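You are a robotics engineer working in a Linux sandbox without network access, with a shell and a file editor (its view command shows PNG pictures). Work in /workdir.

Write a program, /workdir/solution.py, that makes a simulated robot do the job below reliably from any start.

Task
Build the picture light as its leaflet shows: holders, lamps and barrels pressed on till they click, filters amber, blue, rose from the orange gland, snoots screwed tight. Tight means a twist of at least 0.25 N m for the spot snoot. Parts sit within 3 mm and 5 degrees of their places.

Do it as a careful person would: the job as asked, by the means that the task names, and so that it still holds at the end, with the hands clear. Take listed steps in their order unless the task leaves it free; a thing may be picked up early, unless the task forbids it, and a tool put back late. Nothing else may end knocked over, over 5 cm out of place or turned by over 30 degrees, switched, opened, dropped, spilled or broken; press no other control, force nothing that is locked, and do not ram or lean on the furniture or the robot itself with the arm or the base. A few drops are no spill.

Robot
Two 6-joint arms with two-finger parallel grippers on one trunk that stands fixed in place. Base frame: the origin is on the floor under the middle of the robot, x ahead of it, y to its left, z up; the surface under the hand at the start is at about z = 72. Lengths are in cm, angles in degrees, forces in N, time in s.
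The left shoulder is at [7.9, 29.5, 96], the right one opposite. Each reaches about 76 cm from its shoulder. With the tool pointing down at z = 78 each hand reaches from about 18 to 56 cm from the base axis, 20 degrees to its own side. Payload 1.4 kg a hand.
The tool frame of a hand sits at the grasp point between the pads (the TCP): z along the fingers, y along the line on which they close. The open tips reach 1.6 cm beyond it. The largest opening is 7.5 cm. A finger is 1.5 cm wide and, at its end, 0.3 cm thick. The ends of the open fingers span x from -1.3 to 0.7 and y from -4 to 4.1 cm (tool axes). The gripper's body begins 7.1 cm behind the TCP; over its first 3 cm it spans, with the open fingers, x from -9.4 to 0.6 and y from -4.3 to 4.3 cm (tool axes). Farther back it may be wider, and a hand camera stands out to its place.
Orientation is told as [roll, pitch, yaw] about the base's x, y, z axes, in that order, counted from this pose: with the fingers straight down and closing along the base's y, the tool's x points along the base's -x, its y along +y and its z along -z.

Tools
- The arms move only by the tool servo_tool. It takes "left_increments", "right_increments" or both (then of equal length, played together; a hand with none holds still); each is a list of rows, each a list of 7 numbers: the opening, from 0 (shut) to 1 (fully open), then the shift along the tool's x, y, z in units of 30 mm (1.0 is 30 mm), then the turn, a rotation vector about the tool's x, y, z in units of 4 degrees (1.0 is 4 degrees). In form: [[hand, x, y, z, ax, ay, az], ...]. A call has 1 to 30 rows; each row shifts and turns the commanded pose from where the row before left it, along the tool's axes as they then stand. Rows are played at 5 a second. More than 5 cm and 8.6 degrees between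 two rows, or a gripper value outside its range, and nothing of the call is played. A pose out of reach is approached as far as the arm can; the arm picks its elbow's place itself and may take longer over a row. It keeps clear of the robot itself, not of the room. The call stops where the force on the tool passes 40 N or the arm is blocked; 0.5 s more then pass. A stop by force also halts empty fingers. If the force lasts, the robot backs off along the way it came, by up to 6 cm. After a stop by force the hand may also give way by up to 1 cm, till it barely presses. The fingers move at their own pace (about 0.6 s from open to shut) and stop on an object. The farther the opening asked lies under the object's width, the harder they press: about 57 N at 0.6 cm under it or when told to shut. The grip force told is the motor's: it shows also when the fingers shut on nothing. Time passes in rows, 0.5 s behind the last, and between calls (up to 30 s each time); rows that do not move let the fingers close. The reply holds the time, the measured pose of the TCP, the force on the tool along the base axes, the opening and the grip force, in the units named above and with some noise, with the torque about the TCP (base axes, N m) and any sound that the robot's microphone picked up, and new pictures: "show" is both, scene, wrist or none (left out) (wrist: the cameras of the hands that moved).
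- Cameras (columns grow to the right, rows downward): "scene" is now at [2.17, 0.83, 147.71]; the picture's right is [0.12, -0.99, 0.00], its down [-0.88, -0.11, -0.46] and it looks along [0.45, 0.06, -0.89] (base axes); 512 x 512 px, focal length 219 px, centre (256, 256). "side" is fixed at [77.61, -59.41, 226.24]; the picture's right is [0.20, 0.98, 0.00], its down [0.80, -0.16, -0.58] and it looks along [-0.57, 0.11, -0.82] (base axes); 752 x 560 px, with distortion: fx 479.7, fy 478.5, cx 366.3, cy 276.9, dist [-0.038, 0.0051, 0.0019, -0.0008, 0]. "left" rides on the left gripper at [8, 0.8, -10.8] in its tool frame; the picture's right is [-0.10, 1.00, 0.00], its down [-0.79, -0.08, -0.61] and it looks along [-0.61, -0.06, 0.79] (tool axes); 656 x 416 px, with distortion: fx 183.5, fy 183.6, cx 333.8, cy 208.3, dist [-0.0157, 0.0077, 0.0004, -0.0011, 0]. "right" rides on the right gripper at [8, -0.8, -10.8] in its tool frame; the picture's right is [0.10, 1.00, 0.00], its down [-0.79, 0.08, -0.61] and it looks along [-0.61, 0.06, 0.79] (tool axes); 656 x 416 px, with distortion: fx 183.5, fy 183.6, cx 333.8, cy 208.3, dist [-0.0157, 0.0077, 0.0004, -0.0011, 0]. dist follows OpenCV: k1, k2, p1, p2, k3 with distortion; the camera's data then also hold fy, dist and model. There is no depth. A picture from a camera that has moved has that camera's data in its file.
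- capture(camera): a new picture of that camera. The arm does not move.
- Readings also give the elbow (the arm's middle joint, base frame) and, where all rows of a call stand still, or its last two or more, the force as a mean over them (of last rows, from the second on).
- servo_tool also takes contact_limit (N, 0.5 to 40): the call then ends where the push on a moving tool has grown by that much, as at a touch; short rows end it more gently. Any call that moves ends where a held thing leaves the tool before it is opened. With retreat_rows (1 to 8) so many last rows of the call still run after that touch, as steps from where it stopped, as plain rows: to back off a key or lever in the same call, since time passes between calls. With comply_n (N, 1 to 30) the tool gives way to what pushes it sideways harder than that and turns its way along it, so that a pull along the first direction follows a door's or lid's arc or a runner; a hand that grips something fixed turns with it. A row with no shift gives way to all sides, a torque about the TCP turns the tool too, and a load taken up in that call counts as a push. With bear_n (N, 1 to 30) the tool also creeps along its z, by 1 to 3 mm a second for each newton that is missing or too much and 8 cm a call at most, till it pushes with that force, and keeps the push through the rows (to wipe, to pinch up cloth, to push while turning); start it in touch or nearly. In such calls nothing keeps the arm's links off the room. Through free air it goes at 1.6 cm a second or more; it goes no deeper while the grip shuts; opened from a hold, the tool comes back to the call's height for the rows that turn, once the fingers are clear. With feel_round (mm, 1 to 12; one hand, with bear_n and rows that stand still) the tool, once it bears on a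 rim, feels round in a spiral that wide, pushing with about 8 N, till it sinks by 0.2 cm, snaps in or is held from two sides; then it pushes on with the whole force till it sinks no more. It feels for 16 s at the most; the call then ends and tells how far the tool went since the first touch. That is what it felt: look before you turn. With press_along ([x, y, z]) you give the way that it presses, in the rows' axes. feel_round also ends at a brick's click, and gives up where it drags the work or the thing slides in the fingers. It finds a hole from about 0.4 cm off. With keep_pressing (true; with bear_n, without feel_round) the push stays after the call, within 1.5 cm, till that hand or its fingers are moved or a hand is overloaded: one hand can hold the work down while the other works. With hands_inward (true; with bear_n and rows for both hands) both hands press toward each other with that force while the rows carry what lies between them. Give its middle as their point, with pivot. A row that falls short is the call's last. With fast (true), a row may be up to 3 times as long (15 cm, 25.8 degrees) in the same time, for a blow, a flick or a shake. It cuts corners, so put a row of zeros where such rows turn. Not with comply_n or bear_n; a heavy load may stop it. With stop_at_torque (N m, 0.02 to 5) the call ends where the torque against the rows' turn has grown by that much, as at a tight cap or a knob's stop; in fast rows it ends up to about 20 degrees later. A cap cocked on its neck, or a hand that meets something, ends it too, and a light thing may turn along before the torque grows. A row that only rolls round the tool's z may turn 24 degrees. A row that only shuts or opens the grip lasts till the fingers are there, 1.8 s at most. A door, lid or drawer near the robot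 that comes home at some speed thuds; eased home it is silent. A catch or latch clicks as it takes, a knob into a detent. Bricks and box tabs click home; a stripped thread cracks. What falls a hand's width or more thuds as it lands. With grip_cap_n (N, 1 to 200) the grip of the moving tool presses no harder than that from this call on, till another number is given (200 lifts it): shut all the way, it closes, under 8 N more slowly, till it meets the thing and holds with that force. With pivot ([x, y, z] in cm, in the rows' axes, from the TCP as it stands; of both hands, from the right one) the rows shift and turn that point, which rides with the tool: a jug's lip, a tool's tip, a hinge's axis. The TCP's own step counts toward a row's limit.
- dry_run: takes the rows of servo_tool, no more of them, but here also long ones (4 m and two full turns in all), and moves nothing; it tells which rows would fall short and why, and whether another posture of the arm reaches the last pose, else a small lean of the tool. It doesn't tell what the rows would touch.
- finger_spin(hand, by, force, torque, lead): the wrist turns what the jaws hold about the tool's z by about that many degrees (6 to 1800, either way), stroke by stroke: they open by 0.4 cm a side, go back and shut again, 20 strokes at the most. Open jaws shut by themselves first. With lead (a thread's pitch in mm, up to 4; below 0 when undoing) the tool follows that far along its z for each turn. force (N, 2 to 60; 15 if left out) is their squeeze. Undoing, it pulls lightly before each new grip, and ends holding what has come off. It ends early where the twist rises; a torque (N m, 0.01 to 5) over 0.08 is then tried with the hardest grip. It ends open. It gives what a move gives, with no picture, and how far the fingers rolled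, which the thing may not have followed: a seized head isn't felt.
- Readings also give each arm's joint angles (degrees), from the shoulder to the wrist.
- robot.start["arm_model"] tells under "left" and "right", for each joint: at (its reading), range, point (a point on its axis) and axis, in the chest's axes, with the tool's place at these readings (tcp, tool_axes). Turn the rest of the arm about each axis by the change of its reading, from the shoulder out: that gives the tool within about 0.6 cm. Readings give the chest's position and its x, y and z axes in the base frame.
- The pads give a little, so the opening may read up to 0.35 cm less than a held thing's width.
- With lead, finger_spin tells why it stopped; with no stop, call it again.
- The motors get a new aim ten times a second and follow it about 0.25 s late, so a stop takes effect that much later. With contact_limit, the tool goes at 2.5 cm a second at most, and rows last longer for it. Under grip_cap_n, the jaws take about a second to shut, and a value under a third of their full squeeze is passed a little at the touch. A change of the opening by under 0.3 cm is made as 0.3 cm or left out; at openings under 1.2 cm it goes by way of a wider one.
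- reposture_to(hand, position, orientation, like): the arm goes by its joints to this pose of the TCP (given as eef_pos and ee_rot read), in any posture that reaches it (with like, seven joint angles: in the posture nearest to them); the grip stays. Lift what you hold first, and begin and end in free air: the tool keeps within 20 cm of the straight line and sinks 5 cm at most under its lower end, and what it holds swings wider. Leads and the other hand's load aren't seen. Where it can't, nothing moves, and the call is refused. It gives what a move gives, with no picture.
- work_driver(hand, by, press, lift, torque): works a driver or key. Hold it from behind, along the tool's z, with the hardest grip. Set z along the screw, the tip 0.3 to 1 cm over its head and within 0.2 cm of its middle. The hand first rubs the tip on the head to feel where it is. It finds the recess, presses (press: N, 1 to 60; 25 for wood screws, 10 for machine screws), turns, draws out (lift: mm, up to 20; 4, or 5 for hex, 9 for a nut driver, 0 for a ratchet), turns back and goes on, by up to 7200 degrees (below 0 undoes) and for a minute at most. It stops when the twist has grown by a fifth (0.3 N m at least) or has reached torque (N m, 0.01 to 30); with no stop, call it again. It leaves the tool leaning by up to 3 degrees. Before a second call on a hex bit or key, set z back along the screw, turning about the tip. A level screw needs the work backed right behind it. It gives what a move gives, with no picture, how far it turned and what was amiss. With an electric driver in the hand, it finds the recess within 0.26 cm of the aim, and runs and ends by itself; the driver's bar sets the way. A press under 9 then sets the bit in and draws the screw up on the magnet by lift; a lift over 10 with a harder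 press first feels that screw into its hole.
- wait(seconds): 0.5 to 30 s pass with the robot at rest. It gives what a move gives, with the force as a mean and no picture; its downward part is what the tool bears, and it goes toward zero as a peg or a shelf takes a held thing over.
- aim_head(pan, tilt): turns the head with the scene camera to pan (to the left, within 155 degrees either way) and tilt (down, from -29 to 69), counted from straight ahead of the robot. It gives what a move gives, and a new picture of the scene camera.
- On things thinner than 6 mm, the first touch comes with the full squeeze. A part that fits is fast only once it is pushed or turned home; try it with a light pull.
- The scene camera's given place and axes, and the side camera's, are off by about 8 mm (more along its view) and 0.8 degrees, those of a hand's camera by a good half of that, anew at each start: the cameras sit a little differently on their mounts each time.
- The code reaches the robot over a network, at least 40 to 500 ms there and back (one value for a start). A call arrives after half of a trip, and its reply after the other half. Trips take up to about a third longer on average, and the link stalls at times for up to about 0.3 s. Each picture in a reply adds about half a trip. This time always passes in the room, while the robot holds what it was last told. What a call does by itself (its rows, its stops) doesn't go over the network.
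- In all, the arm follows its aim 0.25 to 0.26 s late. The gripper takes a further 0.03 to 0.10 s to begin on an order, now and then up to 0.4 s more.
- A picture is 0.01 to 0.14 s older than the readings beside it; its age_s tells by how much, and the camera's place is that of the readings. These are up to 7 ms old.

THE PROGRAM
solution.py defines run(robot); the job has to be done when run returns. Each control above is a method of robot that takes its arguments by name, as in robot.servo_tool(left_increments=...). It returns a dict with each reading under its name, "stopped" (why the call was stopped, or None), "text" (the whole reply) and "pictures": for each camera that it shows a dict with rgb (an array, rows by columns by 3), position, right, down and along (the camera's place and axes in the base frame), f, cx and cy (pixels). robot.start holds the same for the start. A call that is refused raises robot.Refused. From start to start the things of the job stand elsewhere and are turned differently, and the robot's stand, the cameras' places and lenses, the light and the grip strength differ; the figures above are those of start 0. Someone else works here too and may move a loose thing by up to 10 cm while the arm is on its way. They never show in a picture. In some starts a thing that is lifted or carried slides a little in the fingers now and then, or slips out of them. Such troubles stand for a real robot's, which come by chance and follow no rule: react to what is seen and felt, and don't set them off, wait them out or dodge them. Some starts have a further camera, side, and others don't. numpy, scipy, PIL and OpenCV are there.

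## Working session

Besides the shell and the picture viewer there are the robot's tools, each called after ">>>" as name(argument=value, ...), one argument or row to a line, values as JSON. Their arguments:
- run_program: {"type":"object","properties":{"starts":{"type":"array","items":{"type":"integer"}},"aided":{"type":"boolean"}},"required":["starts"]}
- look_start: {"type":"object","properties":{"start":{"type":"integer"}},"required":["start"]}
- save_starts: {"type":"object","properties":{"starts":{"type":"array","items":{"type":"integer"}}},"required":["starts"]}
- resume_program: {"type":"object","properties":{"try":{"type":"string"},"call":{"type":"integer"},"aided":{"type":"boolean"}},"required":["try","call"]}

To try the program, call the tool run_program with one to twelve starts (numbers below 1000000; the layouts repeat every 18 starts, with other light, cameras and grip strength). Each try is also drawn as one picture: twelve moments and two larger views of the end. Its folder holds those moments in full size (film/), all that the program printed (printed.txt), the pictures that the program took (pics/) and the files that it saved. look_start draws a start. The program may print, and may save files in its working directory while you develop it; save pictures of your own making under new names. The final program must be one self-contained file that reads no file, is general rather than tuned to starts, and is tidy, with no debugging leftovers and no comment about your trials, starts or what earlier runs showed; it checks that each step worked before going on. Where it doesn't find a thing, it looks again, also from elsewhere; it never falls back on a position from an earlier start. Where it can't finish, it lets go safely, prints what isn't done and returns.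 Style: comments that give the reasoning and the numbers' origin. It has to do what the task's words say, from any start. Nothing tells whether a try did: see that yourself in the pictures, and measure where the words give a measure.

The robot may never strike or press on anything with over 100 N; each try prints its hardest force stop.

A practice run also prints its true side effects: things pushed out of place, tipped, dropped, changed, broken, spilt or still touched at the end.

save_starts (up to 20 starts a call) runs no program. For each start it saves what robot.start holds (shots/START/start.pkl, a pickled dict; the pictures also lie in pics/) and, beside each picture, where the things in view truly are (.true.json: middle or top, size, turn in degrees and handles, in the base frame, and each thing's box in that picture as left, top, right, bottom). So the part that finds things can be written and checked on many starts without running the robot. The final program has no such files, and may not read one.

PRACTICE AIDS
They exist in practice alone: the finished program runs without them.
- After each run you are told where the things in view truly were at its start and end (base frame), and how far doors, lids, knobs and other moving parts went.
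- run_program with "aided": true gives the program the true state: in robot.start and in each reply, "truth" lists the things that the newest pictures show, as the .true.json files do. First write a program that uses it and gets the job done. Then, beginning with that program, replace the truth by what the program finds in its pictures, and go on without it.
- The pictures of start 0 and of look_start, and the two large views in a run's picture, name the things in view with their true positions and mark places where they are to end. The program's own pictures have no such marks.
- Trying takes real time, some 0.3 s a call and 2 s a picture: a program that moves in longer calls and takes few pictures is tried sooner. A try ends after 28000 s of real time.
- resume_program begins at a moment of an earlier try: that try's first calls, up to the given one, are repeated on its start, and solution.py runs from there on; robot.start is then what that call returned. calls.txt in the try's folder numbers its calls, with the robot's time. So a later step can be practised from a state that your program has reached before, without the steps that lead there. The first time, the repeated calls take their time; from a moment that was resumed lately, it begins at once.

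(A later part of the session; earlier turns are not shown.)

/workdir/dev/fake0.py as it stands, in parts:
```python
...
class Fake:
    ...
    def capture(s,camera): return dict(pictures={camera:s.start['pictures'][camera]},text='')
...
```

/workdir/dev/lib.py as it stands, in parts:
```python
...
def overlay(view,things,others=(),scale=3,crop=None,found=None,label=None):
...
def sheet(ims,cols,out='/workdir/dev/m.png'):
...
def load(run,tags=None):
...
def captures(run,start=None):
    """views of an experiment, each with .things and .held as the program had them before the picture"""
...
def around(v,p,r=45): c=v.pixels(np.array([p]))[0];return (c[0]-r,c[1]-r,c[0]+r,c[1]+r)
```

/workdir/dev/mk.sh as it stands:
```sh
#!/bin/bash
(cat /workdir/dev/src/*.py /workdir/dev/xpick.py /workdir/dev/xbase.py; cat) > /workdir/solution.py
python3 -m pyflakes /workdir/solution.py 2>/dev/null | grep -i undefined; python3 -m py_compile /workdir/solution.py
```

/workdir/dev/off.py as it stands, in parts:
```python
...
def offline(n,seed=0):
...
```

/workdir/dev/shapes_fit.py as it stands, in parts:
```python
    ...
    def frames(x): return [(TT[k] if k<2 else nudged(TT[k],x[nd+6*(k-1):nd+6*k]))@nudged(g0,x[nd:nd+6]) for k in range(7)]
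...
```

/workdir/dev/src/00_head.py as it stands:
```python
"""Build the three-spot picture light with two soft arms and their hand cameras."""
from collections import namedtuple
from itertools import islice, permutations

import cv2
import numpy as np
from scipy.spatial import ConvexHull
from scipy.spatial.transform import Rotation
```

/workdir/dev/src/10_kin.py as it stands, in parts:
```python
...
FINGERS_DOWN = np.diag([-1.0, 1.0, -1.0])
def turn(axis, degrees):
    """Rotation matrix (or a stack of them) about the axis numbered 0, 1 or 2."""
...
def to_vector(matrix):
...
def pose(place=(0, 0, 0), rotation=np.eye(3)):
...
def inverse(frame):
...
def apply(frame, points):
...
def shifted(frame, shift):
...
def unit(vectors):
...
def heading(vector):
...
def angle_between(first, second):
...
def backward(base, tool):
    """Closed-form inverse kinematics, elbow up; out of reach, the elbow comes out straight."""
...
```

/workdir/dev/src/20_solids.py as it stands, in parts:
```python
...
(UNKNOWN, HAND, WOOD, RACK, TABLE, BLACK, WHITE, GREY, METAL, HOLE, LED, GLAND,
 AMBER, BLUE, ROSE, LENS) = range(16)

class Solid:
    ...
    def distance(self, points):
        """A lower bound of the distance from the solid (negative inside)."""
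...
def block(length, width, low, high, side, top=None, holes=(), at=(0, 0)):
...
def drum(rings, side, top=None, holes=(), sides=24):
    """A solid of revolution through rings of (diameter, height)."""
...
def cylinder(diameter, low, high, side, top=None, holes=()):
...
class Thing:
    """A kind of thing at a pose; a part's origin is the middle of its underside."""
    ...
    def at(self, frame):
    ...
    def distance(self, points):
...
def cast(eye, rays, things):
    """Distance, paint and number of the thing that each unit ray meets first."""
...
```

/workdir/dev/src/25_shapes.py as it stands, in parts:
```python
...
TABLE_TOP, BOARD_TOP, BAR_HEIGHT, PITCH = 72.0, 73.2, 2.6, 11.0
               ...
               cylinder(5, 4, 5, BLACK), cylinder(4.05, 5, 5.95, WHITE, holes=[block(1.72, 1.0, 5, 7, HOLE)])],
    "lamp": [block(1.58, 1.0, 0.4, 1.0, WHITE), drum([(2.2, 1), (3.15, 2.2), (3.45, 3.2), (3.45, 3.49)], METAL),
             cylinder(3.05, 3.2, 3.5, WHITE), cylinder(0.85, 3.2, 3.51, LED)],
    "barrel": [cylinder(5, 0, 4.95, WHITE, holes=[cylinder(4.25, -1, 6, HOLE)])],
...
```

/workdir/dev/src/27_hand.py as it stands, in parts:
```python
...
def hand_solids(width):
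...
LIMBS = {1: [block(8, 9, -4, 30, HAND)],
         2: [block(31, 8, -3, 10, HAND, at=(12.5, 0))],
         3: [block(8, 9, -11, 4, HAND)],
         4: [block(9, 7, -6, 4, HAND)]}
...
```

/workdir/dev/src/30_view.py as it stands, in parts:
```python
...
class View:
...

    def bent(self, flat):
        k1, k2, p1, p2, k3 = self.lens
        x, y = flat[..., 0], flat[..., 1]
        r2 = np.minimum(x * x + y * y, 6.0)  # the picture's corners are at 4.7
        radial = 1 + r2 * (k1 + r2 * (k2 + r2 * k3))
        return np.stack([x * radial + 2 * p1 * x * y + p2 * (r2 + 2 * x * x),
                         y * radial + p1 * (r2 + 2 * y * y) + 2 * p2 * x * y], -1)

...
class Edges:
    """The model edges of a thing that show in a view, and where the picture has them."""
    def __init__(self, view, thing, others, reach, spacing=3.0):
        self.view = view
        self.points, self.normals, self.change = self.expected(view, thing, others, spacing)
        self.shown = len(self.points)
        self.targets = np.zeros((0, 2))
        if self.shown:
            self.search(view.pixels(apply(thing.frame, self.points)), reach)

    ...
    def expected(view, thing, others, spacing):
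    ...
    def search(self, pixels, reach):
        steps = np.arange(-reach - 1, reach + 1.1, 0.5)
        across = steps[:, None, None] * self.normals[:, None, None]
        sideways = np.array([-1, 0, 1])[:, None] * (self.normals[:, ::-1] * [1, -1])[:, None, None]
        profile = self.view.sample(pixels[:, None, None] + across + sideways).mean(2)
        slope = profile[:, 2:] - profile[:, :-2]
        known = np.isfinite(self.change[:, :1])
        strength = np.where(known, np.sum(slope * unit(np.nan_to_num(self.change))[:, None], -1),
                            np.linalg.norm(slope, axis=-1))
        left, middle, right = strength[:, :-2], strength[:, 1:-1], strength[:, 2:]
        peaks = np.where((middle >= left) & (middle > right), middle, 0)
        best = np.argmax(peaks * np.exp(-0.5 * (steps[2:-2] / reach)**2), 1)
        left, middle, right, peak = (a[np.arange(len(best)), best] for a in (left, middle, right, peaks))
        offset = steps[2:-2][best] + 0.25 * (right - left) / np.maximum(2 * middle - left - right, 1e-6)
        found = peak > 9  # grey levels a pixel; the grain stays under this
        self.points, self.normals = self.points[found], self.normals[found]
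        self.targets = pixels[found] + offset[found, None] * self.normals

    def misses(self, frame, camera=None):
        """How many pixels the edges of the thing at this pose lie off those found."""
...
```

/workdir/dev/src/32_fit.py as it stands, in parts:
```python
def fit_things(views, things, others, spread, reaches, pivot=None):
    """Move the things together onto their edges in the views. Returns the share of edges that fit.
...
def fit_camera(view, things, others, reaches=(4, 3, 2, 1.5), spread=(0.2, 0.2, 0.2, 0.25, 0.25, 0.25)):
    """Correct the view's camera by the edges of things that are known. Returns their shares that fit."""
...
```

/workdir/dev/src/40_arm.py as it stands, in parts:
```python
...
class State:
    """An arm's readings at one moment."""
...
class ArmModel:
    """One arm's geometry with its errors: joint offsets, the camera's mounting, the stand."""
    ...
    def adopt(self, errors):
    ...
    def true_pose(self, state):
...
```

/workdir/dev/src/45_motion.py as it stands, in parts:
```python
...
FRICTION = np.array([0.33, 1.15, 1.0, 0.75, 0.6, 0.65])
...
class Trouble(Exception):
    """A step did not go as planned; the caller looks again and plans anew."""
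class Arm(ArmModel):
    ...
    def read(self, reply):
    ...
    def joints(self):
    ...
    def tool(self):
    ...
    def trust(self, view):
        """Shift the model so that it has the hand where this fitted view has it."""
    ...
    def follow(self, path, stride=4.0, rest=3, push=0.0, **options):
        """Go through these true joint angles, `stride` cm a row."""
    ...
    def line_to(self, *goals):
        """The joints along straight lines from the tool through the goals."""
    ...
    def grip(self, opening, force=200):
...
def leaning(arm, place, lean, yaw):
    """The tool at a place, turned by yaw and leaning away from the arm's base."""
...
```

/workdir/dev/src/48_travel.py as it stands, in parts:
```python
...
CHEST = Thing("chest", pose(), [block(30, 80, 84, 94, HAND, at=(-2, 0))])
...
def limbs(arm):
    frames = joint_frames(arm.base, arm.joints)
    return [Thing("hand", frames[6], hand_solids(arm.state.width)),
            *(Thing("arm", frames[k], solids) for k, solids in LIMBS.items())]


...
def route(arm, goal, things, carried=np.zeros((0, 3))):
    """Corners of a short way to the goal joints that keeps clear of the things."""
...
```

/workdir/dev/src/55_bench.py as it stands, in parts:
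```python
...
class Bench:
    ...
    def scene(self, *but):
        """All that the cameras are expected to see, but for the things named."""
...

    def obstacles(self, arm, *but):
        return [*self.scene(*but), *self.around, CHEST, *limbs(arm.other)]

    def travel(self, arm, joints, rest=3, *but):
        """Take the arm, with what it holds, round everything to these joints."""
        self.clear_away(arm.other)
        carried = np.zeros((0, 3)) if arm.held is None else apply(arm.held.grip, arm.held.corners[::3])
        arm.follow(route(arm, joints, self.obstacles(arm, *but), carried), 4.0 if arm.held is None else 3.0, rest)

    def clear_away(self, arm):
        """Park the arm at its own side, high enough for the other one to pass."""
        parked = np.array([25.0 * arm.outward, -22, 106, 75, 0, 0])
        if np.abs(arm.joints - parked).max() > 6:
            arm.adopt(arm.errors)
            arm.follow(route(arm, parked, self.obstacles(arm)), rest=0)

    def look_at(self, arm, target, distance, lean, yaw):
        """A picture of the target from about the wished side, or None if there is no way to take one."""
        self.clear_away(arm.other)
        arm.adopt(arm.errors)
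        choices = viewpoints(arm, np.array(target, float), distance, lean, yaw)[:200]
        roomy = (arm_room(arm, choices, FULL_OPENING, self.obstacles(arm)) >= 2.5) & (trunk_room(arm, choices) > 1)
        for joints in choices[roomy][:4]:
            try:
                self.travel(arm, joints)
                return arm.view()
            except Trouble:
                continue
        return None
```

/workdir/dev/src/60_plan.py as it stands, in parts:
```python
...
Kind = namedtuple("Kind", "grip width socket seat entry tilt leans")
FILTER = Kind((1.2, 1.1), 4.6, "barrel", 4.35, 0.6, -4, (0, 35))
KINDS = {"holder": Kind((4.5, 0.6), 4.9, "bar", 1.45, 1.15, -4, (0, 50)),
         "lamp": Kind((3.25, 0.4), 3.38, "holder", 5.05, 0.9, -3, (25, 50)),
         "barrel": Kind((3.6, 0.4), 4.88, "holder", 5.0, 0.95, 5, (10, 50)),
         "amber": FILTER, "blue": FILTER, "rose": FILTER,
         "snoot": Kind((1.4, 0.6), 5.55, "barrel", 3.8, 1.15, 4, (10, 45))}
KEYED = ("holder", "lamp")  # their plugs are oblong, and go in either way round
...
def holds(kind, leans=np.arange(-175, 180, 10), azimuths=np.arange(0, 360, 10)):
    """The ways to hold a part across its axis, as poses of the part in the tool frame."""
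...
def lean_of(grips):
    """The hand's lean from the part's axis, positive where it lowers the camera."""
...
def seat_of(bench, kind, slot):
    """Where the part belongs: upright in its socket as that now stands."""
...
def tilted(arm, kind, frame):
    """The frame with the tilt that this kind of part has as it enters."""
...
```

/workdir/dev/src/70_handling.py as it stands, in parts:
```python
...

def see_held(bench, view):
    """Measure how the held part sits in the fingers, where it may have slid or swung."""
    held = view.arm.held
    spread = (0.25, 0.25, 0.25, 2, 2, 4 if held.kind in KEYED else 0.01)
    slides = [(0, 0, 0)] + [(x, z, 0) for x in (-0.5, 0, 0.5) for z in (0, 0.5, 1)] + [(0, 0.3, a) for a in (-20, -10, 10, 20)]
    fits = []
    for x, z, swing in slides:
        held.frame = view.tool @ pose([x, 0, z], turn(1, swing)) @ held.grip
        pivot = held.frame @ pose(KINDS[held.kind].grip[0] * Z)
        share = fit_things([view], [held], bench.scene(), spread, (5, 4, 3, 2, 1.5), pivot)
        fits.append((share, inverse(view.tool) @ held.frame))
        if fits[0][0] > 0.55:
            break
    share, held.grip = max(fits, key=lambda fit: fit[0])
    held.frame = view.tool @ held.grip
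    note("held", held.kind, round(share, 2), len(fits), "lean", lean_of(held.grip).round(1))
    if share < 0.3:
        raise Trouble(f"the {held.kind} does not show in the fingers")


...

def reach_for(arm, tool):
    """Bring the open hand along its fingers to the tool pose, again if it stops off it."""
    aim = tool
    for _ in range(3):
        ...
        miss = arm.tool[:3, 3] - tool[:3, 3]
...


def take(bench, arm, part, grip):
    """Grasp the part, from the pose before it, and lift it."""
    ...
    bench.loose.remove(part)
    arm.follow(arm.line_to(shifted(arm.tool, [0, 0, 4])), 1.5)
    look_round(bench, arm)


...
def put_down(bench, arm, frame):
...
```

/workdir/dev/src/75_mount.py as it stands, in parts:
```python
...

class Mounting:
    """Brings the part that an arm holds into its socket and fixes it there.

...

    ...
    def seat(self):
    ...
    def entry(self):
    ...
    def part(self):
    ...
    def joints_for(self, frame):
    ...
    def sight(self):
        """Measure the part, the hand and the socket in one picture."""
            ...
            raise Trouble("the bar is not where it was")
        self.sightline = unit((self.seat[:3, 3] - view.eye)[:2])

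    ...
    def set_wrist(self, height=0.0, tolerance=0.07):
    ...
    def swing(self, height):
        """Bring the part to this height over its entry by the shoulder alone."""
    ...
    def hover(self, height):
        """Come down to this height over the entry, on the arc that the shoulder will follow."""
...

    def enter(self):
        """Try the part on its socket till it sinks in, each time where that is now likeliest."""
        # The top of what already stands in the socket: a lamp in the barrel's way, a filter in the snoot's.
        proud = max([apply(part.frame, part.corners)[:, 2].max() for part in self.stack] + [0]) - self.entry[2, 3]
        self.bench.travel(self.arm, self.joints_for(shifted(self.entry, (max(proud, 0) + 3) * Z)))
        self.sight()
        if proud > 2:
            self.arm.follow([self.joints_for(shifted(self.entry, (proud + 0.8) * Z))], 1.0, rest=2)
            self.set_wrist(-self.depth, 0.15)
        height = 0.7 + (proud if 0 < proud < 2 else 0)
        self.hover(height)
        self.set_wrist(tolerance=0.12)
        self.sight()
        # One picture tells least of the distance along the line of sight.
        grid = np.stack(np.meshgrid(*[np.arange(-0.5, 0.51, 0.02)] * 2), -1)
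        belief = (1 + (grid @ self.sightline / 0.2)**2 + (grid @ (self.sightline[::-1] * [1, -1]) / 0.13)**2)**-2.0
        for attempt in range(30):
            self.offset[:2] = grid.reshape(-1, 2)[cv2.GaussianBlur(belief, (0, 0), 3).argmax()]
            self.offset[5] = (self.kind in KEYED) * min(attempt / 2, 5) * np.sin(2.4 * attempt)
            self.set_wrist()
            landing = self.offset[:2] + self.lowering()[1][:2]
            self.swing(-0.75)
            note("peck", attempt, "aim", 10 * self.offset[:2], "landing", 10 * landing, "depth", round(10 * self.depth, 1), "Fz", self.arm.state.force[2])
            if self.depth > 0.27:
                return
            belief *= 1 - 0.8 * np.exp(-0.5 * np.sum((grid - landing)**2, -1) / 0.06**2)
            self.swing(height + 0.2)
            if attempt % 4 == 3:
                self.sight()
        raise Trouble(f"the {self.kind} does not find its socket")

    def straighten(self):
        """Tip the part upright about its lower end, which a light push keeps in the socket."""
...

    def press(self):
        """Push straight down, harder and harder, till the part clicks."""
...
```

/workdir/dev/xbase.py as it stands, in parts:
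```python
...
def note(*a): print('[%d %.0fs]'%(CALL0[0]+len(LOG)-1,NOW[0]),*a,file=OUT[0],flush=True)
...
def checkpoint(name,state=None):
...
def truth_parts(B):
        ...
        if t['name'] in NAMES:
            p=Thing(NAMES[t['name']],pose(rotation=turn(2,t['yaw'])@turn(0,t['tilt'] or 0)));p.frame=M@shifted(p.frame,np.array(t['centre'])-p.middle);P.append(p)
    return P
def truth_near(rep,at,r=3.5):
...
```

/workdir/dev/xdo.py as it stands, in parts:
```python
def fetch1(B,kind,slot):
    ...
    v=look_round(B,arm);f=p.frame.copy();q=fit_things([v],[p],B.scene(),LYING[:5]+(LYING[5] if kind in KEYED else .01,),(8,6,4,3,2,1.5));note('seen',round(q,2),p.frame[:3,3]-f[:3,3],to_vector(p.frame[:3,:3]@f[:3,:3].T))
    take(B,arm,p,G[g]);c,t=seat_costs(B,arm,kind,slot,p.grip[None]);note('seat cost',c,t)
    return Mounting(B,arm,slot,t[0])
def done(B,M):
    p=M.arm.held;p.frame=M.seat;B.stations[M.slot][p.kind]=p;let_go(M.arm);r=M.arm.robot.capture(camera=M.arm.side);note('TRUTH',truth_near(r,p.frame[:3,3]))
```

```bash
cd /workdir/dev; python3 - <<'E'
s=open('src/25_shapes.py').read()
s=s.replace('''cylinder(3.05, 3.2, 3.5, WHITE), cylinder(0.85, 3.2, 3.51, LED)],''','''cylinder(3.05, 3.2, 3.5, WHITE), cylinder(0.85, 3.2, 3.51, LED),
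             *(block(0.2, 0.2, 0, 0.4, METAL, at=(x, 0)) for x in (-0.3, 0.3))],''')
open('src/25_shapes.py','w').write(s)
s=open('src/30_view.py').read()
s=s.replace("        self.targets = np.zeros((0, 2))\n","        self.targets, self.peaks = np.zeros((0, 2)), np.zeros(0)\n")
s=s.replace("        self.points, self.normals = self.points[found], self.normals[found]\n","        self.points, self.normals, self.peaks = self.points[found], self.normals[found], peak[found]\n")
open('src/30_view.py','w').write(s)

s=open('src/55_bench.py').read()
s=s.replace('''        return [*self.scene(*but), *self.around, CHEST, *limbs(arm.other)]

    def travel(self, arm, joints, rest=3, *but):
        """Take the arm, with what it holds, round everything to these joints."""
        self.clear_away(arm.other)
        carried = np.zeros((0, 3)) if arm.held is None else apply(arm.held.grip, arm.held.corners[::3])
        arm.follow(route(arm, joints, self.obstacles(arm, *but), carried), 4.0 if arm.held is None else 3.0, rest)
''','''        return [*self.scene(*but), *self.around, CHEST, *limbs(arm.other)]

    def move(self, arm, joints, rest=3):
        """Take the arm, with what it holds, round everything to these joints."""
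        carried = np.zeros((0, 3)) if arm.held is None else apply(arm.held.grip, arm.held.corners[::3])
        arm.follow(route(arm, joints, self.obstacles(arm), carried), 4.0 if arm.held is None else 3.0, rest)

    def travel(self, arm, joints):
        self.clear_away(arm.other)
        self.move(arm, joints)
''').replace("def obstacles(self, arm, *but):","def obstacles(self, arm):").replace("return [*self.scene(*but), *self.around","return [*self.scene(), *self.around")
s=s.replace("arm.follow(route(arm, parked, self.obstacles(arm)), rest=0)","self.move(arm, parked, rest=0)")
s=s.replace('''        self.clear_away(arm.other)
        arm.adopt(arm.errors)
        choices''','''        if not arm.other.held:
            self.clear_away(arm.other)
        arm.adopt(arm.errors)
        choices''').replace("                self.travel(arm, joints)\n                return arm.view()","                self.move(arm, joints)\n                return arm.view()")
open('src/55_bench.py','w').write(s)
s=open('src/48_travel.py').read()
s=s.replace('''    return [Thing("hand", frames[6], hand_solids(arm.state.width)),
            *(Thing("arm", frames[k], solids) for k, solids in LIMBS.items())]''','''    held = [arm.held.at(frames[6] @ arm.held.grip)] if arm.held else []
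    return [Thing("hand", frames[6], hand_solids(arm.state.width)), *held,
            *(Thing("arm", frames[k], solids) for k, solids in LIMBS.items())]''')
open('src/48_travel.py','w').write(s)

s=open('src/70_handling.py').read()
a=s.index('def see_held');b=s.index('def reach_for')
s=s[:a]+'''def see_held(bench, view, fresh=False):
    """Measure how the held part sits in the fingers.

    One picture hardly tells the distance. So a part fresh from the board is taken to be at
    the height that it had there, and later it is taken to slide only downwards.
    """
    held = view.arm.held
    spread = (0.3, 0.3, 0.03, 2, 2, 3) if fresh else (0.02, 0.1, 0.3, 1.5, 1.5, 1.5)
    axes = turn(2, heading(view.tool[:3, 1]) - 90)
    fits = []
    for sunk, swung in [(0, 0), (0.5, 0), (1, 0), *((sunk, swung) for sunk in (0, 0.6) for swung in (-24, -12, 12, 24))]:
        held.frame = shifted(view.tool @ pose(rotation=turn(1, swung)) @ held.grip, -sunk * Z)
        pivot = pose((held.frame @ pose(KINDS[held.kind].grip[0] * Z))[:3, 3], axes)
        share = fit_things([view], [held], bench.scene(), spread, (5, 4, 3, 2, 1.5), pivot)
        fits.append((share + 0.1 * (not fits), inverse(view.tool) @ held.frame))
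        if fits[0][0] > 0.65:
            break
    note("held", held.kind, np.round([fit[0] for fit in fits], 2), "lean", lean_of(held.grip).round(1), "moved", max(fits, key=lambda fit: fit[0])[1][:3, 3] - held.grip[:3, 3])
    share, held.grip = max(fits, key=lambda fit: fit[0])
    held.frame = view.tool @ held.grip
    if share < 0.3:
        raise Trouble(f"the {held.kind} does not show in the fingers")


def look_round(bench, arm, fresh=False):
    """A picture from where the arm is, by which its model and its hold are set right."""
    view = arm.view()
    if arm.held:
        see_held(bench, view, fresh)
    fit_camera(view, [bench.bar, bench.board], [*bench.scene(), *filter(None, [arm.held])])
    arm.trust(view)
    return view


def see_plug(bench, arm):
    """Hold the lamp out to the other camera, to learn how its plug is turned.

    The reflector hides the plug from above, and on the board it stands in its own shade.
    """
    lamp = arm.held
    bench.travel(arm, backward(arm.base, pose([38, 0, 104], turn(2, -80 * arm.outward) @ turn(1, -95) @ FINGERS_DOWN)))
    lamp.frame = arm.tool @ lamp.grip
    view = bench.look_at(arm.other, lamp.frame[:3, 3], 16, 60, 100 * arm.outward)
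    if view is None:
        raise Trouble("the other camera cannot get to see the lamp's plug")
    hand, fits = limbs(arm)[:1], []
    reflector = Thing("lamp", lamp.frame, lamp.solids[1:3])
    fit_things([view], [reflector], hand, (0.4, 0.4, 0.4, 1, 1, 1), (7, 5, 4, 3, 2))
    for spin in range(0, 180, 10):
        plug = Thing("lamp", reflector.frame @ pose(rotation=turn(2, spin)), lamp.solids[:1])
        fit_things([view], [plug], [], (0.1, 0.1, 0.05, 0.1, 0.1, 6), (2.5, 2, 1.5), plug.frame)
        edges = Edges(view, plug, [], 1, 1)
        sharpness = np.sum(np.minimum(edges.peaks, 60) * np.exp(-edges.misses(plug.frame)**2)) / max(edges.shown, 1)
        fits.append((sharpness, heading((inverse(reflector.frame) @ plug.frame)[:3, 0])))
    note("plug", np.round(fits).T)
    lamp.grip = lamp.grip @ pose(rotation=turn(2, max(fits)[1]))


'''+s[b:]
s=s.replace("    arm.follow(arm.line_to(shifted(arm.tool, [0, 0, 4])), 1.5)\n    look_round(bench, arm)","    arm.follow(arm.line_to(shifted(arm.tool, [0, 0, 4])), 1.5)\n    look_round(bench, arm, fresh=True)")
open('src/70_handling.py','w').write(s)

s=open('src/75_mount.py').read()
s=s.replace('''class Mounting:''','''class Search:
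    """Where a socket may truly be, from where it seems to be, judged by how deep each try sank."""

    CELL, SUNK = 0.04, 0.3  # cm; a part that has sunk this far is in

    def __init__(self, moving, fixed, entry, sightline):
        steps = np.arange(-110, 111) * self.CELL
        ground = entry[:3, 3] + np.stack(np.meshgrid(steps, steps, [0], indexing="ij"), -1).reshape(-1, 3)

        def heights(things, side):
            eye = entry[:3, 3] + 2000 * side * Z
            rays = unit(ground - eye)
            return np.clip(2000 * side + cast(eye, rays, things)[0] * rays[:, 2], -9, 9).reshape(len(steps), -1)

        # Chamfers and the play of the stack forgive about one cell on each side.
        top, under = cv2.erode(heights(fixed, 1), np.ones((3, 3))), heights(moving, -1)
        under[:30] = under[-30:] = under[:, :30] = under[:, -30:] = 9
        rows, columns = np.nonzero(under < 1.2)
        self.sinks = np.array([[np.min(under[rows, columns] - top[rows + i, columns + j], initial=self.SUNK)
                                for j in range(-30, 31)] for i in range(-30, 31)])
        self.offsets = np.stack(np.meshgrid(*[steps[95:-95]] * 3, indexing="ij"), -1)
        # A picture tells least of the distance along its line of sight.
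        along = self.offsets @ sightline
        across = np.linalg.norm(self.offsets - along[..., None] * sightline, axis=-1)
        self.belief = (1 + (along / 0.4)**2 + (across / 0.17)**2)**-4.0

    def best(self):
        """The offset at which the part is likeliest to go in."""
        chances = fftconvolve(self.belief.sum(2), cv2.GaussianBlur(1.0 * (self.sinks >= self.SUNK), (0, 0), 1.5), "same")
        height = np.average(self.offsets[..., 2], weights=self.belief)
        return np.r_[self.offsets[np.unravel_index(chances.argmax(), chances.shape)][0, :2], height]

    def learn(self, reached):
        """Take in where the part came to rest; tells whether that is in the socket."""
        beside = reached - self.offsets
        rows, columns = np.moveaxis(np.clip(np.round(beside[..., :2] / self.CELL).astype(int) + 30, 0, 60), -1, 0)
        surprise = np.minimum(-beside[..., 2], self.SUNK) - self.sinks[rows, columns]
        self.belief *= 0.03 + cv2.GaussianBlur(np.exp(-0.5 * (surprise / 0.07)**2), (0, 0), 1.2)
        return self.best()[2] - reached[2] > 0.85 * self.SUNK


class Mounting:''')
a=s.index('    def enter(self):');b=s.index('    def straighten')
s=s[:a]+'''    def enter(self):
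        """Try the part on its socket till it sinks in, each time where that is now likeliest."""
        arm = self.arm
        # A lamp stands in the way of its barrel, which must first be set right over it.
        proud = [part for part in self.stack if (self.kind, part.kind) == ("barrel", "lamp")]
        self.bench.travel(arm, self.joints_for(shifted(self.entry, (7 if proud else 4) * Z)))
        self.sight()
        if proud:
            arm.follow([self.joints_for(shifted(self.entry, 4.4 * Z))], 1.0, rest=2)
            self.set_wrist(-self.depth, 0.15)
        hand = Thing("hand", self.entry @ inverse(arm.held.grip), hand_solids(arm.state.width)[:2])
        search = Search([arm.held.at(self.entry), hand], [self.bench.bar, *(part for part in self.stack if part not in proud)],
                        self.entry, self.sightline)
        height = 0.55 - search.sinks[22:-22, 22:-22].min()
        note("hover", round(height, 2), "in-area mm2", 0.16 * np.sum(search.sinks >= 0.3), search.best())
        self.hover(height)
        self.set_wrist(tolerance=0.12)
        for attempt in range(24):
            if attempt % 4 == 0:
                self.sight()
            self.offset = np.r_[search.best(), 0, 0, (self.kind in KEYED) * min(attempt / 2, 5) * np.sin(2.4 * attempt)]
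            self.set_wrist()
            self.swing(-0.75)
            reached = self.part[:3, 3] - self.entry[:3, 3] + self.offset[:3]
            note("peck", attempt, "aim", 10 * self.offset[:3], "reached", 10 * reached, "Fz", self.arm.state.force[2])
            if search.learn(reached):
                return
            self.swing(height + 0.2)
        raise Trouble(f"the {self.kind} does not find its socket")

'''+s[b:]
s=s.replace("self.sightline = unit((self.seat[:3, 3] - view.eye)[:2])","self.sightline = unit(held.middle - view.eye)")
open('src/75_mount.py','w').write(s)
s=open('src/00_head.py').read()
s=s.replace("from scipy.spatial import ConvexHull","from scipy.signal import fftconvolve\nfrom scipy.spatial import ConvexHull")
open('src/00_head.py','w').write(s)
s=open('src/60_plan.py').read()
s=s.replace('Kind((3.25, 0.4), 3.38, "holder", 5.05, 0.9, -3, (25, 50))','Kind((3.25, 0.4), 3.38, "holder", 5.05, 0.5, -3, (0, 45))')
open('src/60_plan.py','w').write(s)
s=open('xbase.py').read()
open('xbase.py','w').write(s)
E
cat > t26.py <<'E'
exec(open('/workdir/dev/off.py').read())
B=offline(0);arm=B.arms[1];ims=[]
for kind in ('holder','lamp','barrel','rose','snoot'):
    G=holds(kind,[25],[0])[0];seat=seat_of(B,kind,2)@pose(rotation=turn(2,90));entry=tilted(arm,kind,shifted(seat,KINDS[kind].entry*Z))
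    if kind in KEYED: entry=tilted(arm,kind,shifted(seat_of(B,kind,2),KINDS[kind].entry*Z));G=holds(kind,[25],[90])[0]
    t=time.time();S=Search([Thing(kind,entry),Thing('hand',entry@inverse(G),hand_solids(KINDS[kind].width)[:2])],[B.bar,*[p for p in B.stations[2].values() if not(kind=='barrel' and p.kind=='lamp')]],entry,unit(np.array([1,0,-1.])))
    print(kind,round(time.time()-t,2),'area',.16*np.sum(S.sinks>=.3),'min',S.sinks[22:-22,22:-22].min(),S.best());t=time.time();print(S.learn(np.array([0,0,.1])),S.best(),round(time.time()-t,3))
    ims.append(cv2.applyColorMap(cv2.resize(np.uint8(np.clip((S.sinks+.9)/1.2,0,1)*255),None,fx=4,fy=4,interpolation=0),2))
    B.stations[2][kind]=Thing(kind,seat_of(B,kind,2))
sheet(ims,5)
E
python3 t26.py
```

```text
holder 0.34 area 3.84 min -0.1254931484570534 [0.   0.04 0.  ]
False [-0.04  0.04  0.02] 0.002
lamp 0.21 area 1.92 min -0.04550722535373097 [0. 0. 0.]
False [-0.04  0.04  0.05] 0.002
barrel 0.27 area 6.88 min -0.2105171000325754 [0. 0. 0.]
False [0.12 0.   0.02] 0.002
rose 0.55 area 2.4 min -0.1389353651043166 [ 0.   -0.08  0.  ]
False [-0.16 -0.08  0.06] 0.002
snoot 0.34 area 6.88 min -0.9911059412015675 [0. 0. 0.]
False [0.12 0.   0.01] 0.002
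```

View /workdir/dev/m.png

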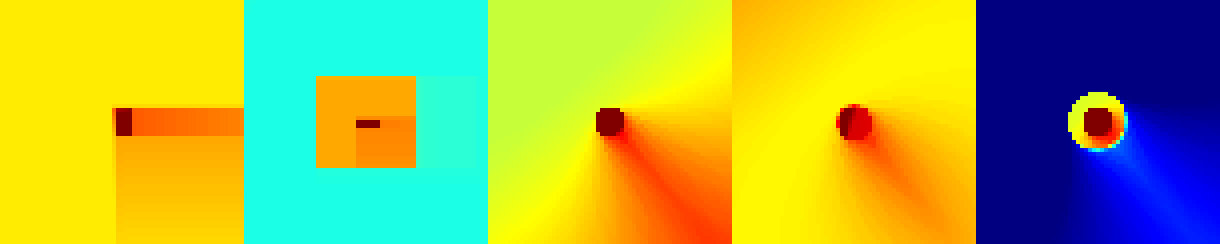

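```bash
cd /workdir/dev; python3 - <<'E'
s=open('src/75_mount.py').read()
s=s.replace("""    CELL, SUNK = 0.04, 0.3  # cm; a part that has sunk this far is in
""","""    CELL = 0.04
""")
s=s.replace("initial=self.SUNK)","initial=0.3)")
s=s.replace("""        self.offsets = np.stack(np.meshgrid(*[steps""","""        self.sunk = self.sinks.max()  # 3 mm down a part is in, unless the fingers meet the rim before
        self.offsets = np.stack(np.meshgrid(*[steps""")
s=s.replace("1.0 * (self.sinks >= self.SUNK)","1.0 * (self.sinks > self.sunk - 0.05)").replace("self.SUNK","self.sunk")
open('src/75_mount.py','w').write(s)
s=open('src/60_plan.py').read()
s=s.replace('Kind((1.2, 1.1), 4.6, "barrel", 4.35, 0.6, -4, (0, 35))','Kind((1.3, 1.15), 4.6, "barrel", 4.35, 0.6, 0, (0, 35))')
open('src/60_plan.py','w').write(s)
s=open('xbase.py').read()
s=s.replace("np.array(t['centre'])-p.middle);P.append(p)","np.array(t['centre'])-p.middle);P.append(p)\n            if not t['tilt']: p.frame[2,3]=BOARD_TOP")
open('xbase.py','w').write(s)
s=open('xdo.py').read()
s=s.replace("take(B,arm,p,G[g]);c,t","take(B,arm,p,G[g])\n    if kind=='lamp': see_plug(B,arm)\n    c,t")
open('xdo.py','w').write(s)
E
(cat xdo.py; cat <<'E'
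RESUME='025_start0/holder'
def main(robot,B,S):
    for a in B.arms: a.lags=FRICTION.copy()
    B.loose=[Thing(p.kind,p.frame) for p in B.loose]
    for p in B.loose:
        if p.frame[2,2]>.99: p.frame[2,3]=BOARD_TOP
    for k in range(3):
        M=fetch1(B,'lamp',2);p=M.arm.held;f=pose([30+3*k,28,BOARD_TOP],turn(2,heading(p.grip[0,:3]*0+(leaning(M.arm,np.array([30,28,80.]),0,0)@p.grip)[:3,0])))
        put_down(B,M.arm,f);note('TRUTH',truth_near(robot.capture(camera=M.arm.side),p.frame[:3,3]),heading(p.frame[:3,0]))
    for kind in ('lamp','barrel'):
        M=fetch1(B,kind,2);M.enter();M.straighten()
        if not M.press(): return
        done(B,M);checkpoint(kind)
    M=fetch1(B,'rose',2);M.enter();M.straighten();done(B,M);checkpoint('rose')
    M=fetch1(B,'snoot',2);M.enter();M.straighten();checkpoint('snoot',M)
E
) | ./mk.sh
```

```text
(no output)
```

>>> resume_program(
  try="025_start0",
  call=118,
  aided=true,
)

```text
start 0: the program ran to its end; ended at 219 s after 31 calls; force stops 1, the hardest at 40 N; side effects: light lamp1 is still touched; picture: runs/028_start0/film.png
truly, at the start (base frame, cm): ceiling bar middle [34.9, 5.8, 74.5], turned -89.0 degrees; amber filter middle [19.8, 2.1, 73.9], turned -14.0 degrees; blue filter middle [21.2, -6.7, 73.9], turned 89.0 degrees; rose filter middle [45.9, 1.7, 73.9], turned -91.0 degrees; lamp holder middle [22.2, -23.4, 76.2], turned -104.0 degrees; spot lamp middle [47.1, 29.6, 75.0], turned 62.0 degrees; spot barrel middle [18.5, -14.5, 75.7], turned 82.0 degrees; spot snoot middle [19.5, 43.2, 75.0], turned 11.0 degrees; lamp holder middle [45.6, -9.6, 76.2], turned -64.0 degrees; spot lamp middle [25.7, 22.6, 75.0], turned 7.0 degrees; spot barrel middle [35.8, -20.1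, 75.7], turned 172.0 degrees; spot snoot middle [46.1, 18.2, 75.0], turned 43.0 degrees; lamp holder middle [40.8, -38.0, 73.9], turned 178.0 degrees; spot lamp middle [21.7, 16.5, 75.0], turned 169.0 degrees; spot barrel middle [46.1, -23.7, 75.7], turned -113.0 degrees; spot snoot middle [36.0, 36.7, 75.0], turned 105.0 degrees
truly, at the end (base frame, cm): ceiling bar middle [34.9, 5.8, 74.5], turned -89.0 degrees; amber filter middle [19.8, 2.1, 73.9], turned -14.0 degrees; blue filter middle [21.2, -6.7, 73.9], turned 89.0 degrees; rose filter middle [45.9, 1.7, 73.9], turned -91.0 degrees; lamp holder middle [22.2, -23.4, 76.2], turned -104.0 degrees; spot lamp middle [27.2, 27.3, 74.5], turned 119.0 degrees; spot barrel middle [18.5, -14.5, 75.7], turned 82.0 degrees; spot snoot middle [19.5, 43.2, 75.0], turned 11.0 degrees; lamp holder middle [35.2, -6.1, 77.6], turned -88.0 degrees; spot lamp middle [26.3, 23.2, 74.9], turned 51.0 degrees; spot barrel middle [35.8, -20.1, 75.7], turned 172.0 degrees; spot snoot middle [46.1, 18.2, 75.0], turned 43.0 degrees; lamp holder middle [40.8, -38.0, 73.9], turned 178.0 degrees; spot lamp middle [21.7, 16.5, 75.0], turned 169.0 degrees; spot barrel middle [46.1, -23.7, 75.7], turned -113.0 degrees; spot snoot middle [36.0, 36.7, 75.0], turned 105.0 degrees
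```

```bash
cd /workdir; cut -c1-200 $(ls -d runs/*|tail -1)/out.txt | tail -150
```

```text
[118 0s] FETCH lamp left [47.29 29.81 73.2 ] cost 0.4 lean 14.999999999999998
[123 164s] seen 0.93 [ 0.18 -0.05 -0.01] [ 0.05  0.07 -2.08]
[124 169s] reach [-0.02  0.14  0.07]
[125 170s] width 3.36
[127 172s] held lamp [0.83] lean 14.9 moved [ 0.    0.02 -0.  ]
[132 183s] plug [[ 27.  28.  21.  15.  20.  16.  16.  15.  15.  22.  20.  13.  16.  22.  17.  20.  21.  20.]
 [  4.   7.  17.  30.  41.  53.  58.  72.  80.  91.  96. 110. 123. 129. 139. 155. 162. 168.]]
[132 183s] seat cost [0.19] [180]
[137 194s] held lamp [0.77] lean 12.2 moved [-0.03 -0.03  0.  ]
[138 197s] put down [-0.49  0.18  0.32]
[141 202s] TRUTH iling bar[34.9, 5.8, 74.5] y-89 t0 spot lamp[27.2, 27.3, 74.5] y119 t68 96.49830720569888
[141 202s] FETCH lamp left [25.89 22.79 73.2 ] cost 0.6 lean 14.999999999999998
[144 206s] seen 0.6 [ 0.08  0.04 -0.  ] [-0.03  0.01  0.17]
[145 211s] reach [-0.44  0.24 -0.21]
[146 215s] reach [-0.08  0.05 -0.07]
[147 217s]   | servo_tool stopped in row 4 (left hand): the force on the tool passed its limit at 40 N (the readings are from after the stop); the commanded pose is now the measured one
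Traceback (most recent call last):
  File "solution.py", line 1590, in run
    main(robot,B,state)
    ~~~~^^^^^^^^^^^^^^^
  File "solution.py", line 1630, in main
    M=fetch1(B,'lamp',2);p=M.arm.held;f=pose([30+3*k,28,BOARD_TOP],turn(2,heading(p.grip[0,:3]*0+(leaning(M.arm,np.array([30,28,80.]),0,0)@p.grip)[:3,0])))
  File "solution.py", line 1617, in fetch1
    take(B,arm,p,G[g])
    ~~~~^^^^^^^^^^^^^^
  File "solution.py", line 1274, in take
    arm.grip(0)
    ~~~~~~~~^^^
  File "solution.py", line 720, in grip
    return self.send([], 4, grip_cap_n=force)
           ~~~~~~~~~^^^^^^^^^^^^^^^^^^^^^^^^^
  File "solution.py", line 700, in send
    raise Trouble(reply["stopped"] or "a pose was out of reach")
<run_path>.Trouble: stopped in row 4 (left hand): the force on the tool passed its limit at 40 N (the readings are from after the stop); the commanded pose is now the measured one
[149 219s] real 102 cpu 3
```

```bash
cd /workdir; python3 - <<'E'
exec(open('/workdir/dev/lib.py').read())
V=captures('028_start0','025_start0');ims=[]
for v in V: print(v.i,v.arm.side,end='; ')
v=[v for v in V if v.arm.side=='right'][0]
a=cv2.resize(v.rgb[...,::-1],None,fx=1,fy=1);ims=[a,overlay(v,[],scale=5,crop=(270,160,400,243))]
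ims+=[V[-1].rgb[...,::-1].copy(),V[-2].rgb[...,::-1].copy()]
sheet(ims,2)
log=pickle.load(open('runs/028_start0/log.pkl','rb'))
for e in log[26:31]:
    r=e['rep']
    if 'left_eef_pos' in r: print(e['fn'],r['left_eef_pos'],r['left_contact_force'],r['left_width'],r['left_grip_force'])
E
```

```text
5 left; 9 left; 14 right; 19 left; 23 left; 26 left; servo_tool [24.9, 22.74, 76.61] [-0.4, -1.8, 2.8] 4.74 0.1
servo_tool [25.25, 22.53, 76.75] [-0.1, -1.5, 1.6] 4.74 0.0
servo_tool [26.66, 21.48, 77.85] [1.0, -2.0, 2.7] 0.0 34.0
reposture_to [26.7, 21.39, 77.87] [-1.0, -1.5, 1.1] 0.0 33.7
```

View /workdir/dev/m.png

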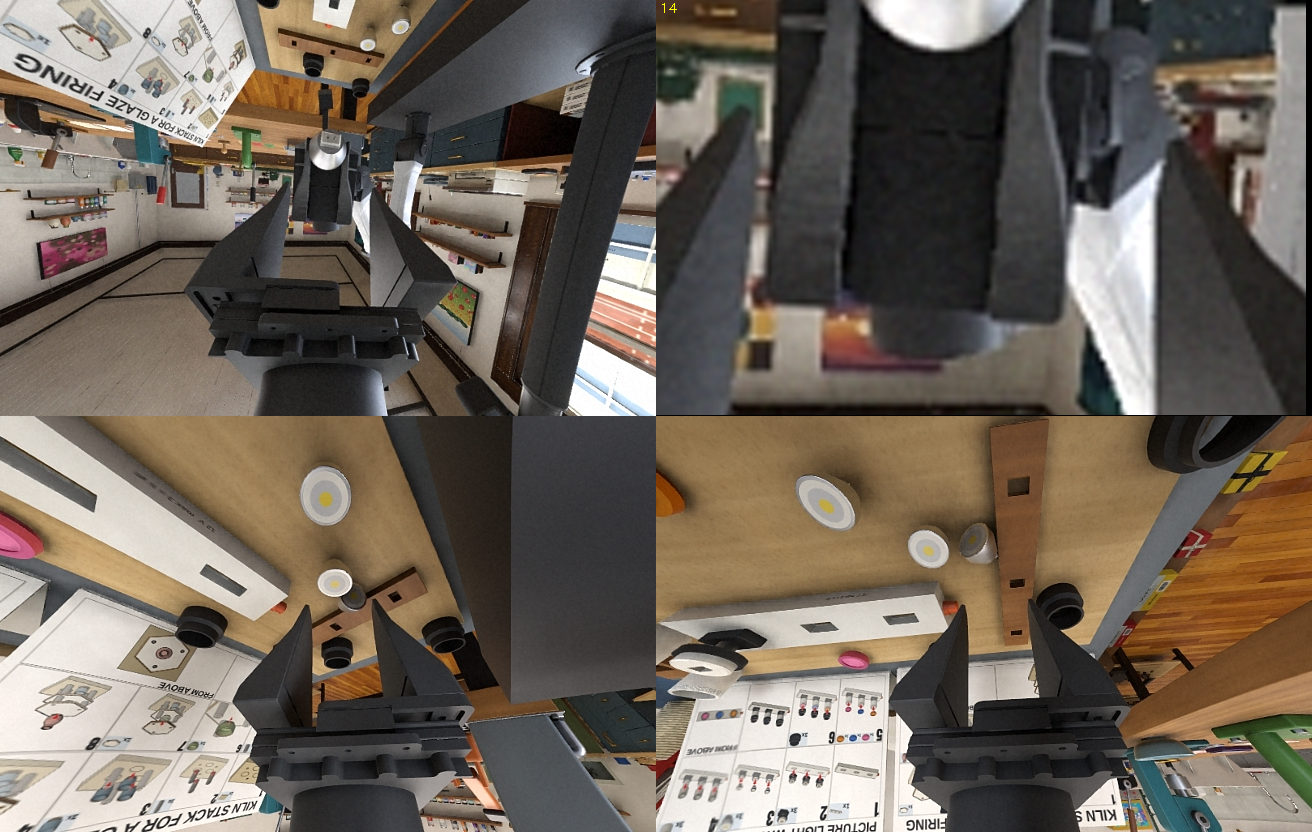

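```bash
cd /workdir; python3 - <<'E'
exec(open('/workdir/dev/lib.py').read())
V=captures('028_start0','025_start0');v=[v for v in V if v.arm.side=='right'][0];S=v.entry['state']
st=pickle.load(open('runs/025_start0/log.pkl','rb'))[0]['rep'];a=ArmModel('left',st);a.adopt(S['errors']['left']);a.base=S['base']['left']
T=a.true_pose(State('left',a.given_base,v.entry['rep'] if 0 else [e for e in pickle.load(open('runs/028_start0/log.pkl','rb'))[:v.i] if 'left_eef_pos' in e['rep']][-1]['rep'],None))
lamp=Thing('lamp',T@S['held']['left'][1]);r=Thing('lamp',lamp.frame,lamp.solids[1:3]);hand=Thing('hand',T,hand_solids(3.4))
c=around(v,lamp.frame[:3,3]+1.5*lamp.frame[:3,2],26);ims=[overlay(v,[],scale=9,crop=c)]
print(fit_things([v],[r],[hand],(.4,.4,.4,1,1,1),(7,5,4,3,2)),r.frame[:3,3]-lamp.frame[:3,3],np.linalg.norm(v.eye-r.frame[:3,3]),angle_between(v.eye-r.frame[:3,3],-r.frame[:3,2]))
ims.append(overlay(v,[lamp.at(r.frame@pose(rotation=turn(2,6)))],scale=9,crop=c));sheet(ims,2)
E
```

```text
0.9166666666666666 [-0.03  0.04  0.12] 15.554470798201653 22.46989113294806
```

View /workdir/dev/m.png

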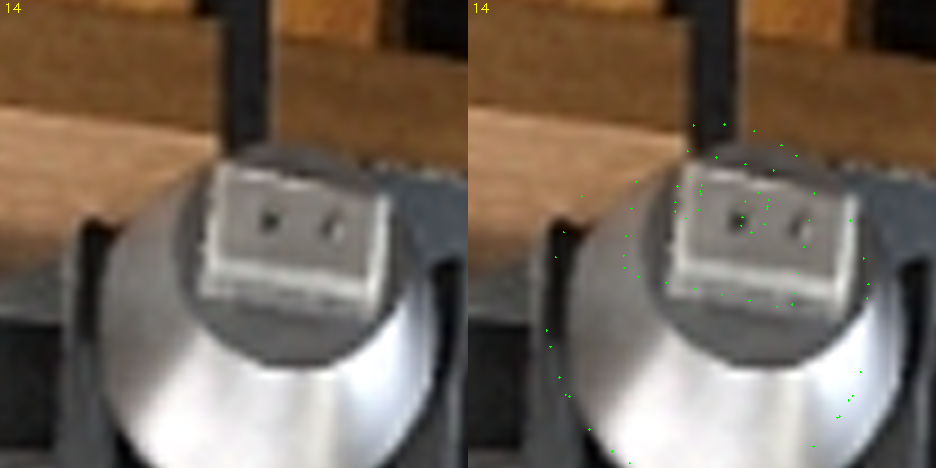

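```bash
cd /workdir/dev; python3 - <<'E'
s=open('src/25_shapes.py').read()
s=s.replace('''"lamp": [block(1.58, 1.0, 0.4, 1.0, WHITE), drum(''','''"lamp": [block(1.58, 1.0, 0.4, 1.0, WHITE), cylinder(2.2, 0.99, 1, DULL),
             drum(''').replace("*(block(0.2, 0.2, 0, 0.4, METAL, at=(x, 0)) for x in (-0.3, 0.3))","*(block(0.12, 0.12, 0, 0.4, METAL, at=(x, 0)) for x in (-0.265, 0.265))")
open('src/25_shapes.py','w').write(s)
s=open('src/20_solids.py').read().replace("ROSE, LENS)","ROSE, DULL)");open('src/20_solids.py','w').write(s)
s=open('src/30_view.py').read()
s=s.replace('''    def bent(self, flat):''','''    @cached_property
    def slopes(self):
        """How the colours change along the columns and the rows, as shares, so alike in light and shade."""
        smooth = np.log(cv2.GaussianBlur(self.rgb.astype(np.float32), (0, 0), 1.0) + 15)
        return np.stack(np.gradient(smooth, axis=(1, 0)), 2)

    def bent(self, flat):''')
open('src/30_view.py','w').write(s)
s=open('src/00_head.py').read().replace("from itertools","from functools import cached_property\nfrom itertools");open('src/00_head.py','w').write(s)
s=open('src/32_fit.py').read()
s='''

def edge_match(views, thing, others, shifts):
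    """How well the pictures bear out the thing's edges (up to 1), for each of these shifts of it."""
    total, count = np.zeros(len(shifts)), 20  # a few edges alone prove nothing
    for view in views:
        points, normals, change = Edges.expected(view, thing, others, 4)
        moved = view.pixels(thing.middle + shifts) - view.pixels(thing.middle)
        pixels = np.round(view.pixels(apply(thing.frame, points)) + moved[:, None]).astype(int)
        columns, rows = np.moveaxis(np.clip(pixels, 0, view.size - 1), -1, 0)
        slope = np.einsum("spdc,pd->spc", view.slopes[rows, columns], normals.astype(np.float32))
        known = np.isfinite(change[:, 0])
        strength = np.where(known, np.einsum("spc,pc->sp", slope, unit(np.nan_to_num(change))),
                            0.7 * np.linalg.norm(slope, axis=-1))
        total += np.tanh(strength / 0.12).sum(1)
        count += len(points)
    return total / count

'''+s.lstrip('\n').join(['\n',''])
open('src/32_fit.py','w').write(s)
E
cat > t27.py <<'E'
exec(open('/workdir/dev/lib.py').read())
V=captures('028_start0','025_start0');v=[v for v in V if v.arm.side=='right'][0];S=v.entry['state']
st=pickle.load(open('/workdir/runs/025_start0/log.pkl','rb'))[0]['rep'];a=ArmModel('left',st);a.adopt(S['errors']['left']);a.base=S['base']['left']
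T=a.true_pose(State('left',a.given_base,[e for e in pickle.load(open('/workdir/runs/028_start0/log.pkl','rb'))[:v.i] if 'left_eef_pos' in e['rep']][-1]['rep'],None))
lamp=Thing('lamp',T@S['held']['left'][1]);hand=Thing('hand',T,hand_solids(3.4));f0=lamp.frame.copy()
c=around(v,lamp.frame[:3,3]+1.5*lamp.frame[:3,2],26);ims=[overlay(v,[lamp],scale=8,crop=c)]
g=np.arange(-.8,.81,.06);sh=np.stack(np.meshgrid(g,g,[0]),-1).reshape(-1,3)@lamp.frame[:3,:3].T;R=[]
for spin in range(0,180,10):
    p=Thing('lamp',f0@pose(rotation=turn(2,spin)),lamp.solids[:3]);m=edge_match([v],p,[],sh);R.append((m.max(),spin,*sh[m.argmax()]))
print(np.array(R).T[0]);_,spin,*d=max(R);print(spin,d)
lamp.frame=shifted(f0,d)@pose(rotation=turn(2,spin));ims.append(overlay(v,[lamp],scale=8,crop=c))
for k in range(2):
    print(fit_things([v],[lamp],[hand],(.1,.1,.1,6,6,5),(4,3,2,1.5),lamp.frame@pose(.7*Z)),to_vector(T[:3,:3].T@lamp.frame[:3,:3]@f0[:3,:3].T@T[:3,:3]),(inverse(T)@lamp.frame@pose(3.25*Z))[:3,3],(inverse(T)@f0@pose(3.25*Z))[:3,3])
ims.append(overlay(v,[lamp],scale=8,crop=c));sheet(ims,3)
E
python3 t27.py
```

```text
[0.66 0.64 0.64 0.63 0.62 0.62 0.61 0.61 0.62 0.59 0.59 0.61 0.62 0.62 0.63 0.63 0.64 0.67]
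170 [np.float64(-0.4225562179288868), np.float64(-0.10225080244298676), np.float64(0.2686838590042195)]
0.9477611940298507 [ -39.27    8.69 -170.51] [-0.41 -0.19  0.49] [-0.13  0.07  0.44]
0.9663865546218487 [ -39.67    9.56 -173.8 ] [-0.4  -0.17  0.47] [-0.13  0.07  0.44]
```

View /workdir/dev/m.png

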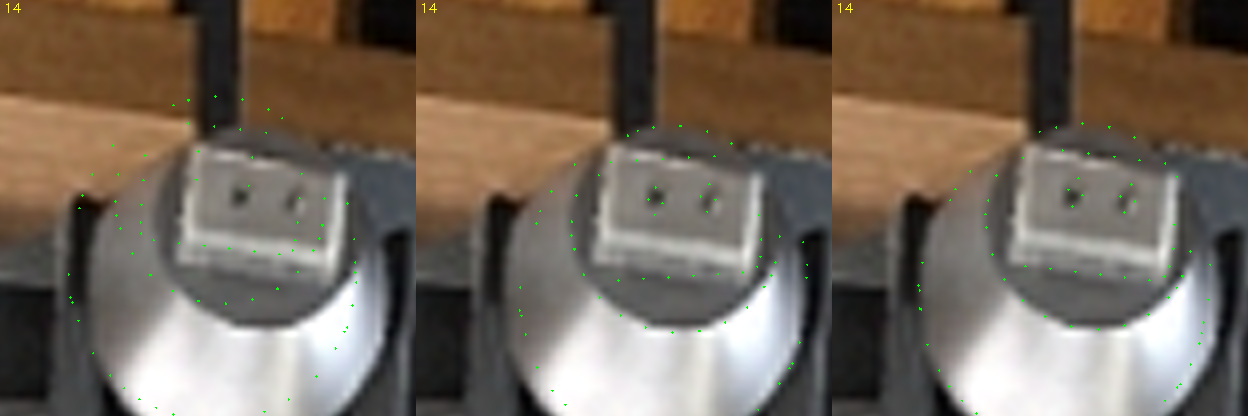

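```bash
cd /workdir/dev; cat >> t27.py <<'E'
print('tilt',np.degrees(np.cross(f0[:3,2],lamp.frame[:3,2]))@T[:3,:3],'spin',heading((inverse(f0)@lamp.frame)[:3,0]))
g=np.arange(-.15,.16,.05);sh=np.stack(np.meshgrid(g,g,[0]),-1).reshape(-1,3)@lamp.frame[:3,:3].T
print(np.array([edge_match([v],Thing('lamp',lamp.frame@pose(rotation=turn(2,s)),lamp.solids[:1]),[],sh).max() for s in range(0,180,10)]))
E
python3 t27.py | tail -2
```

```text
tilt [ 4.23  1.36 -0.89] spin 178.56782005125487
[0.37 0.42 0.38 0.34 0.36 0.33 0.33 0.31 0.29 0.26 0.26 0.27 0.26 0.32 0.32 0.32 0.34 0.39]
```

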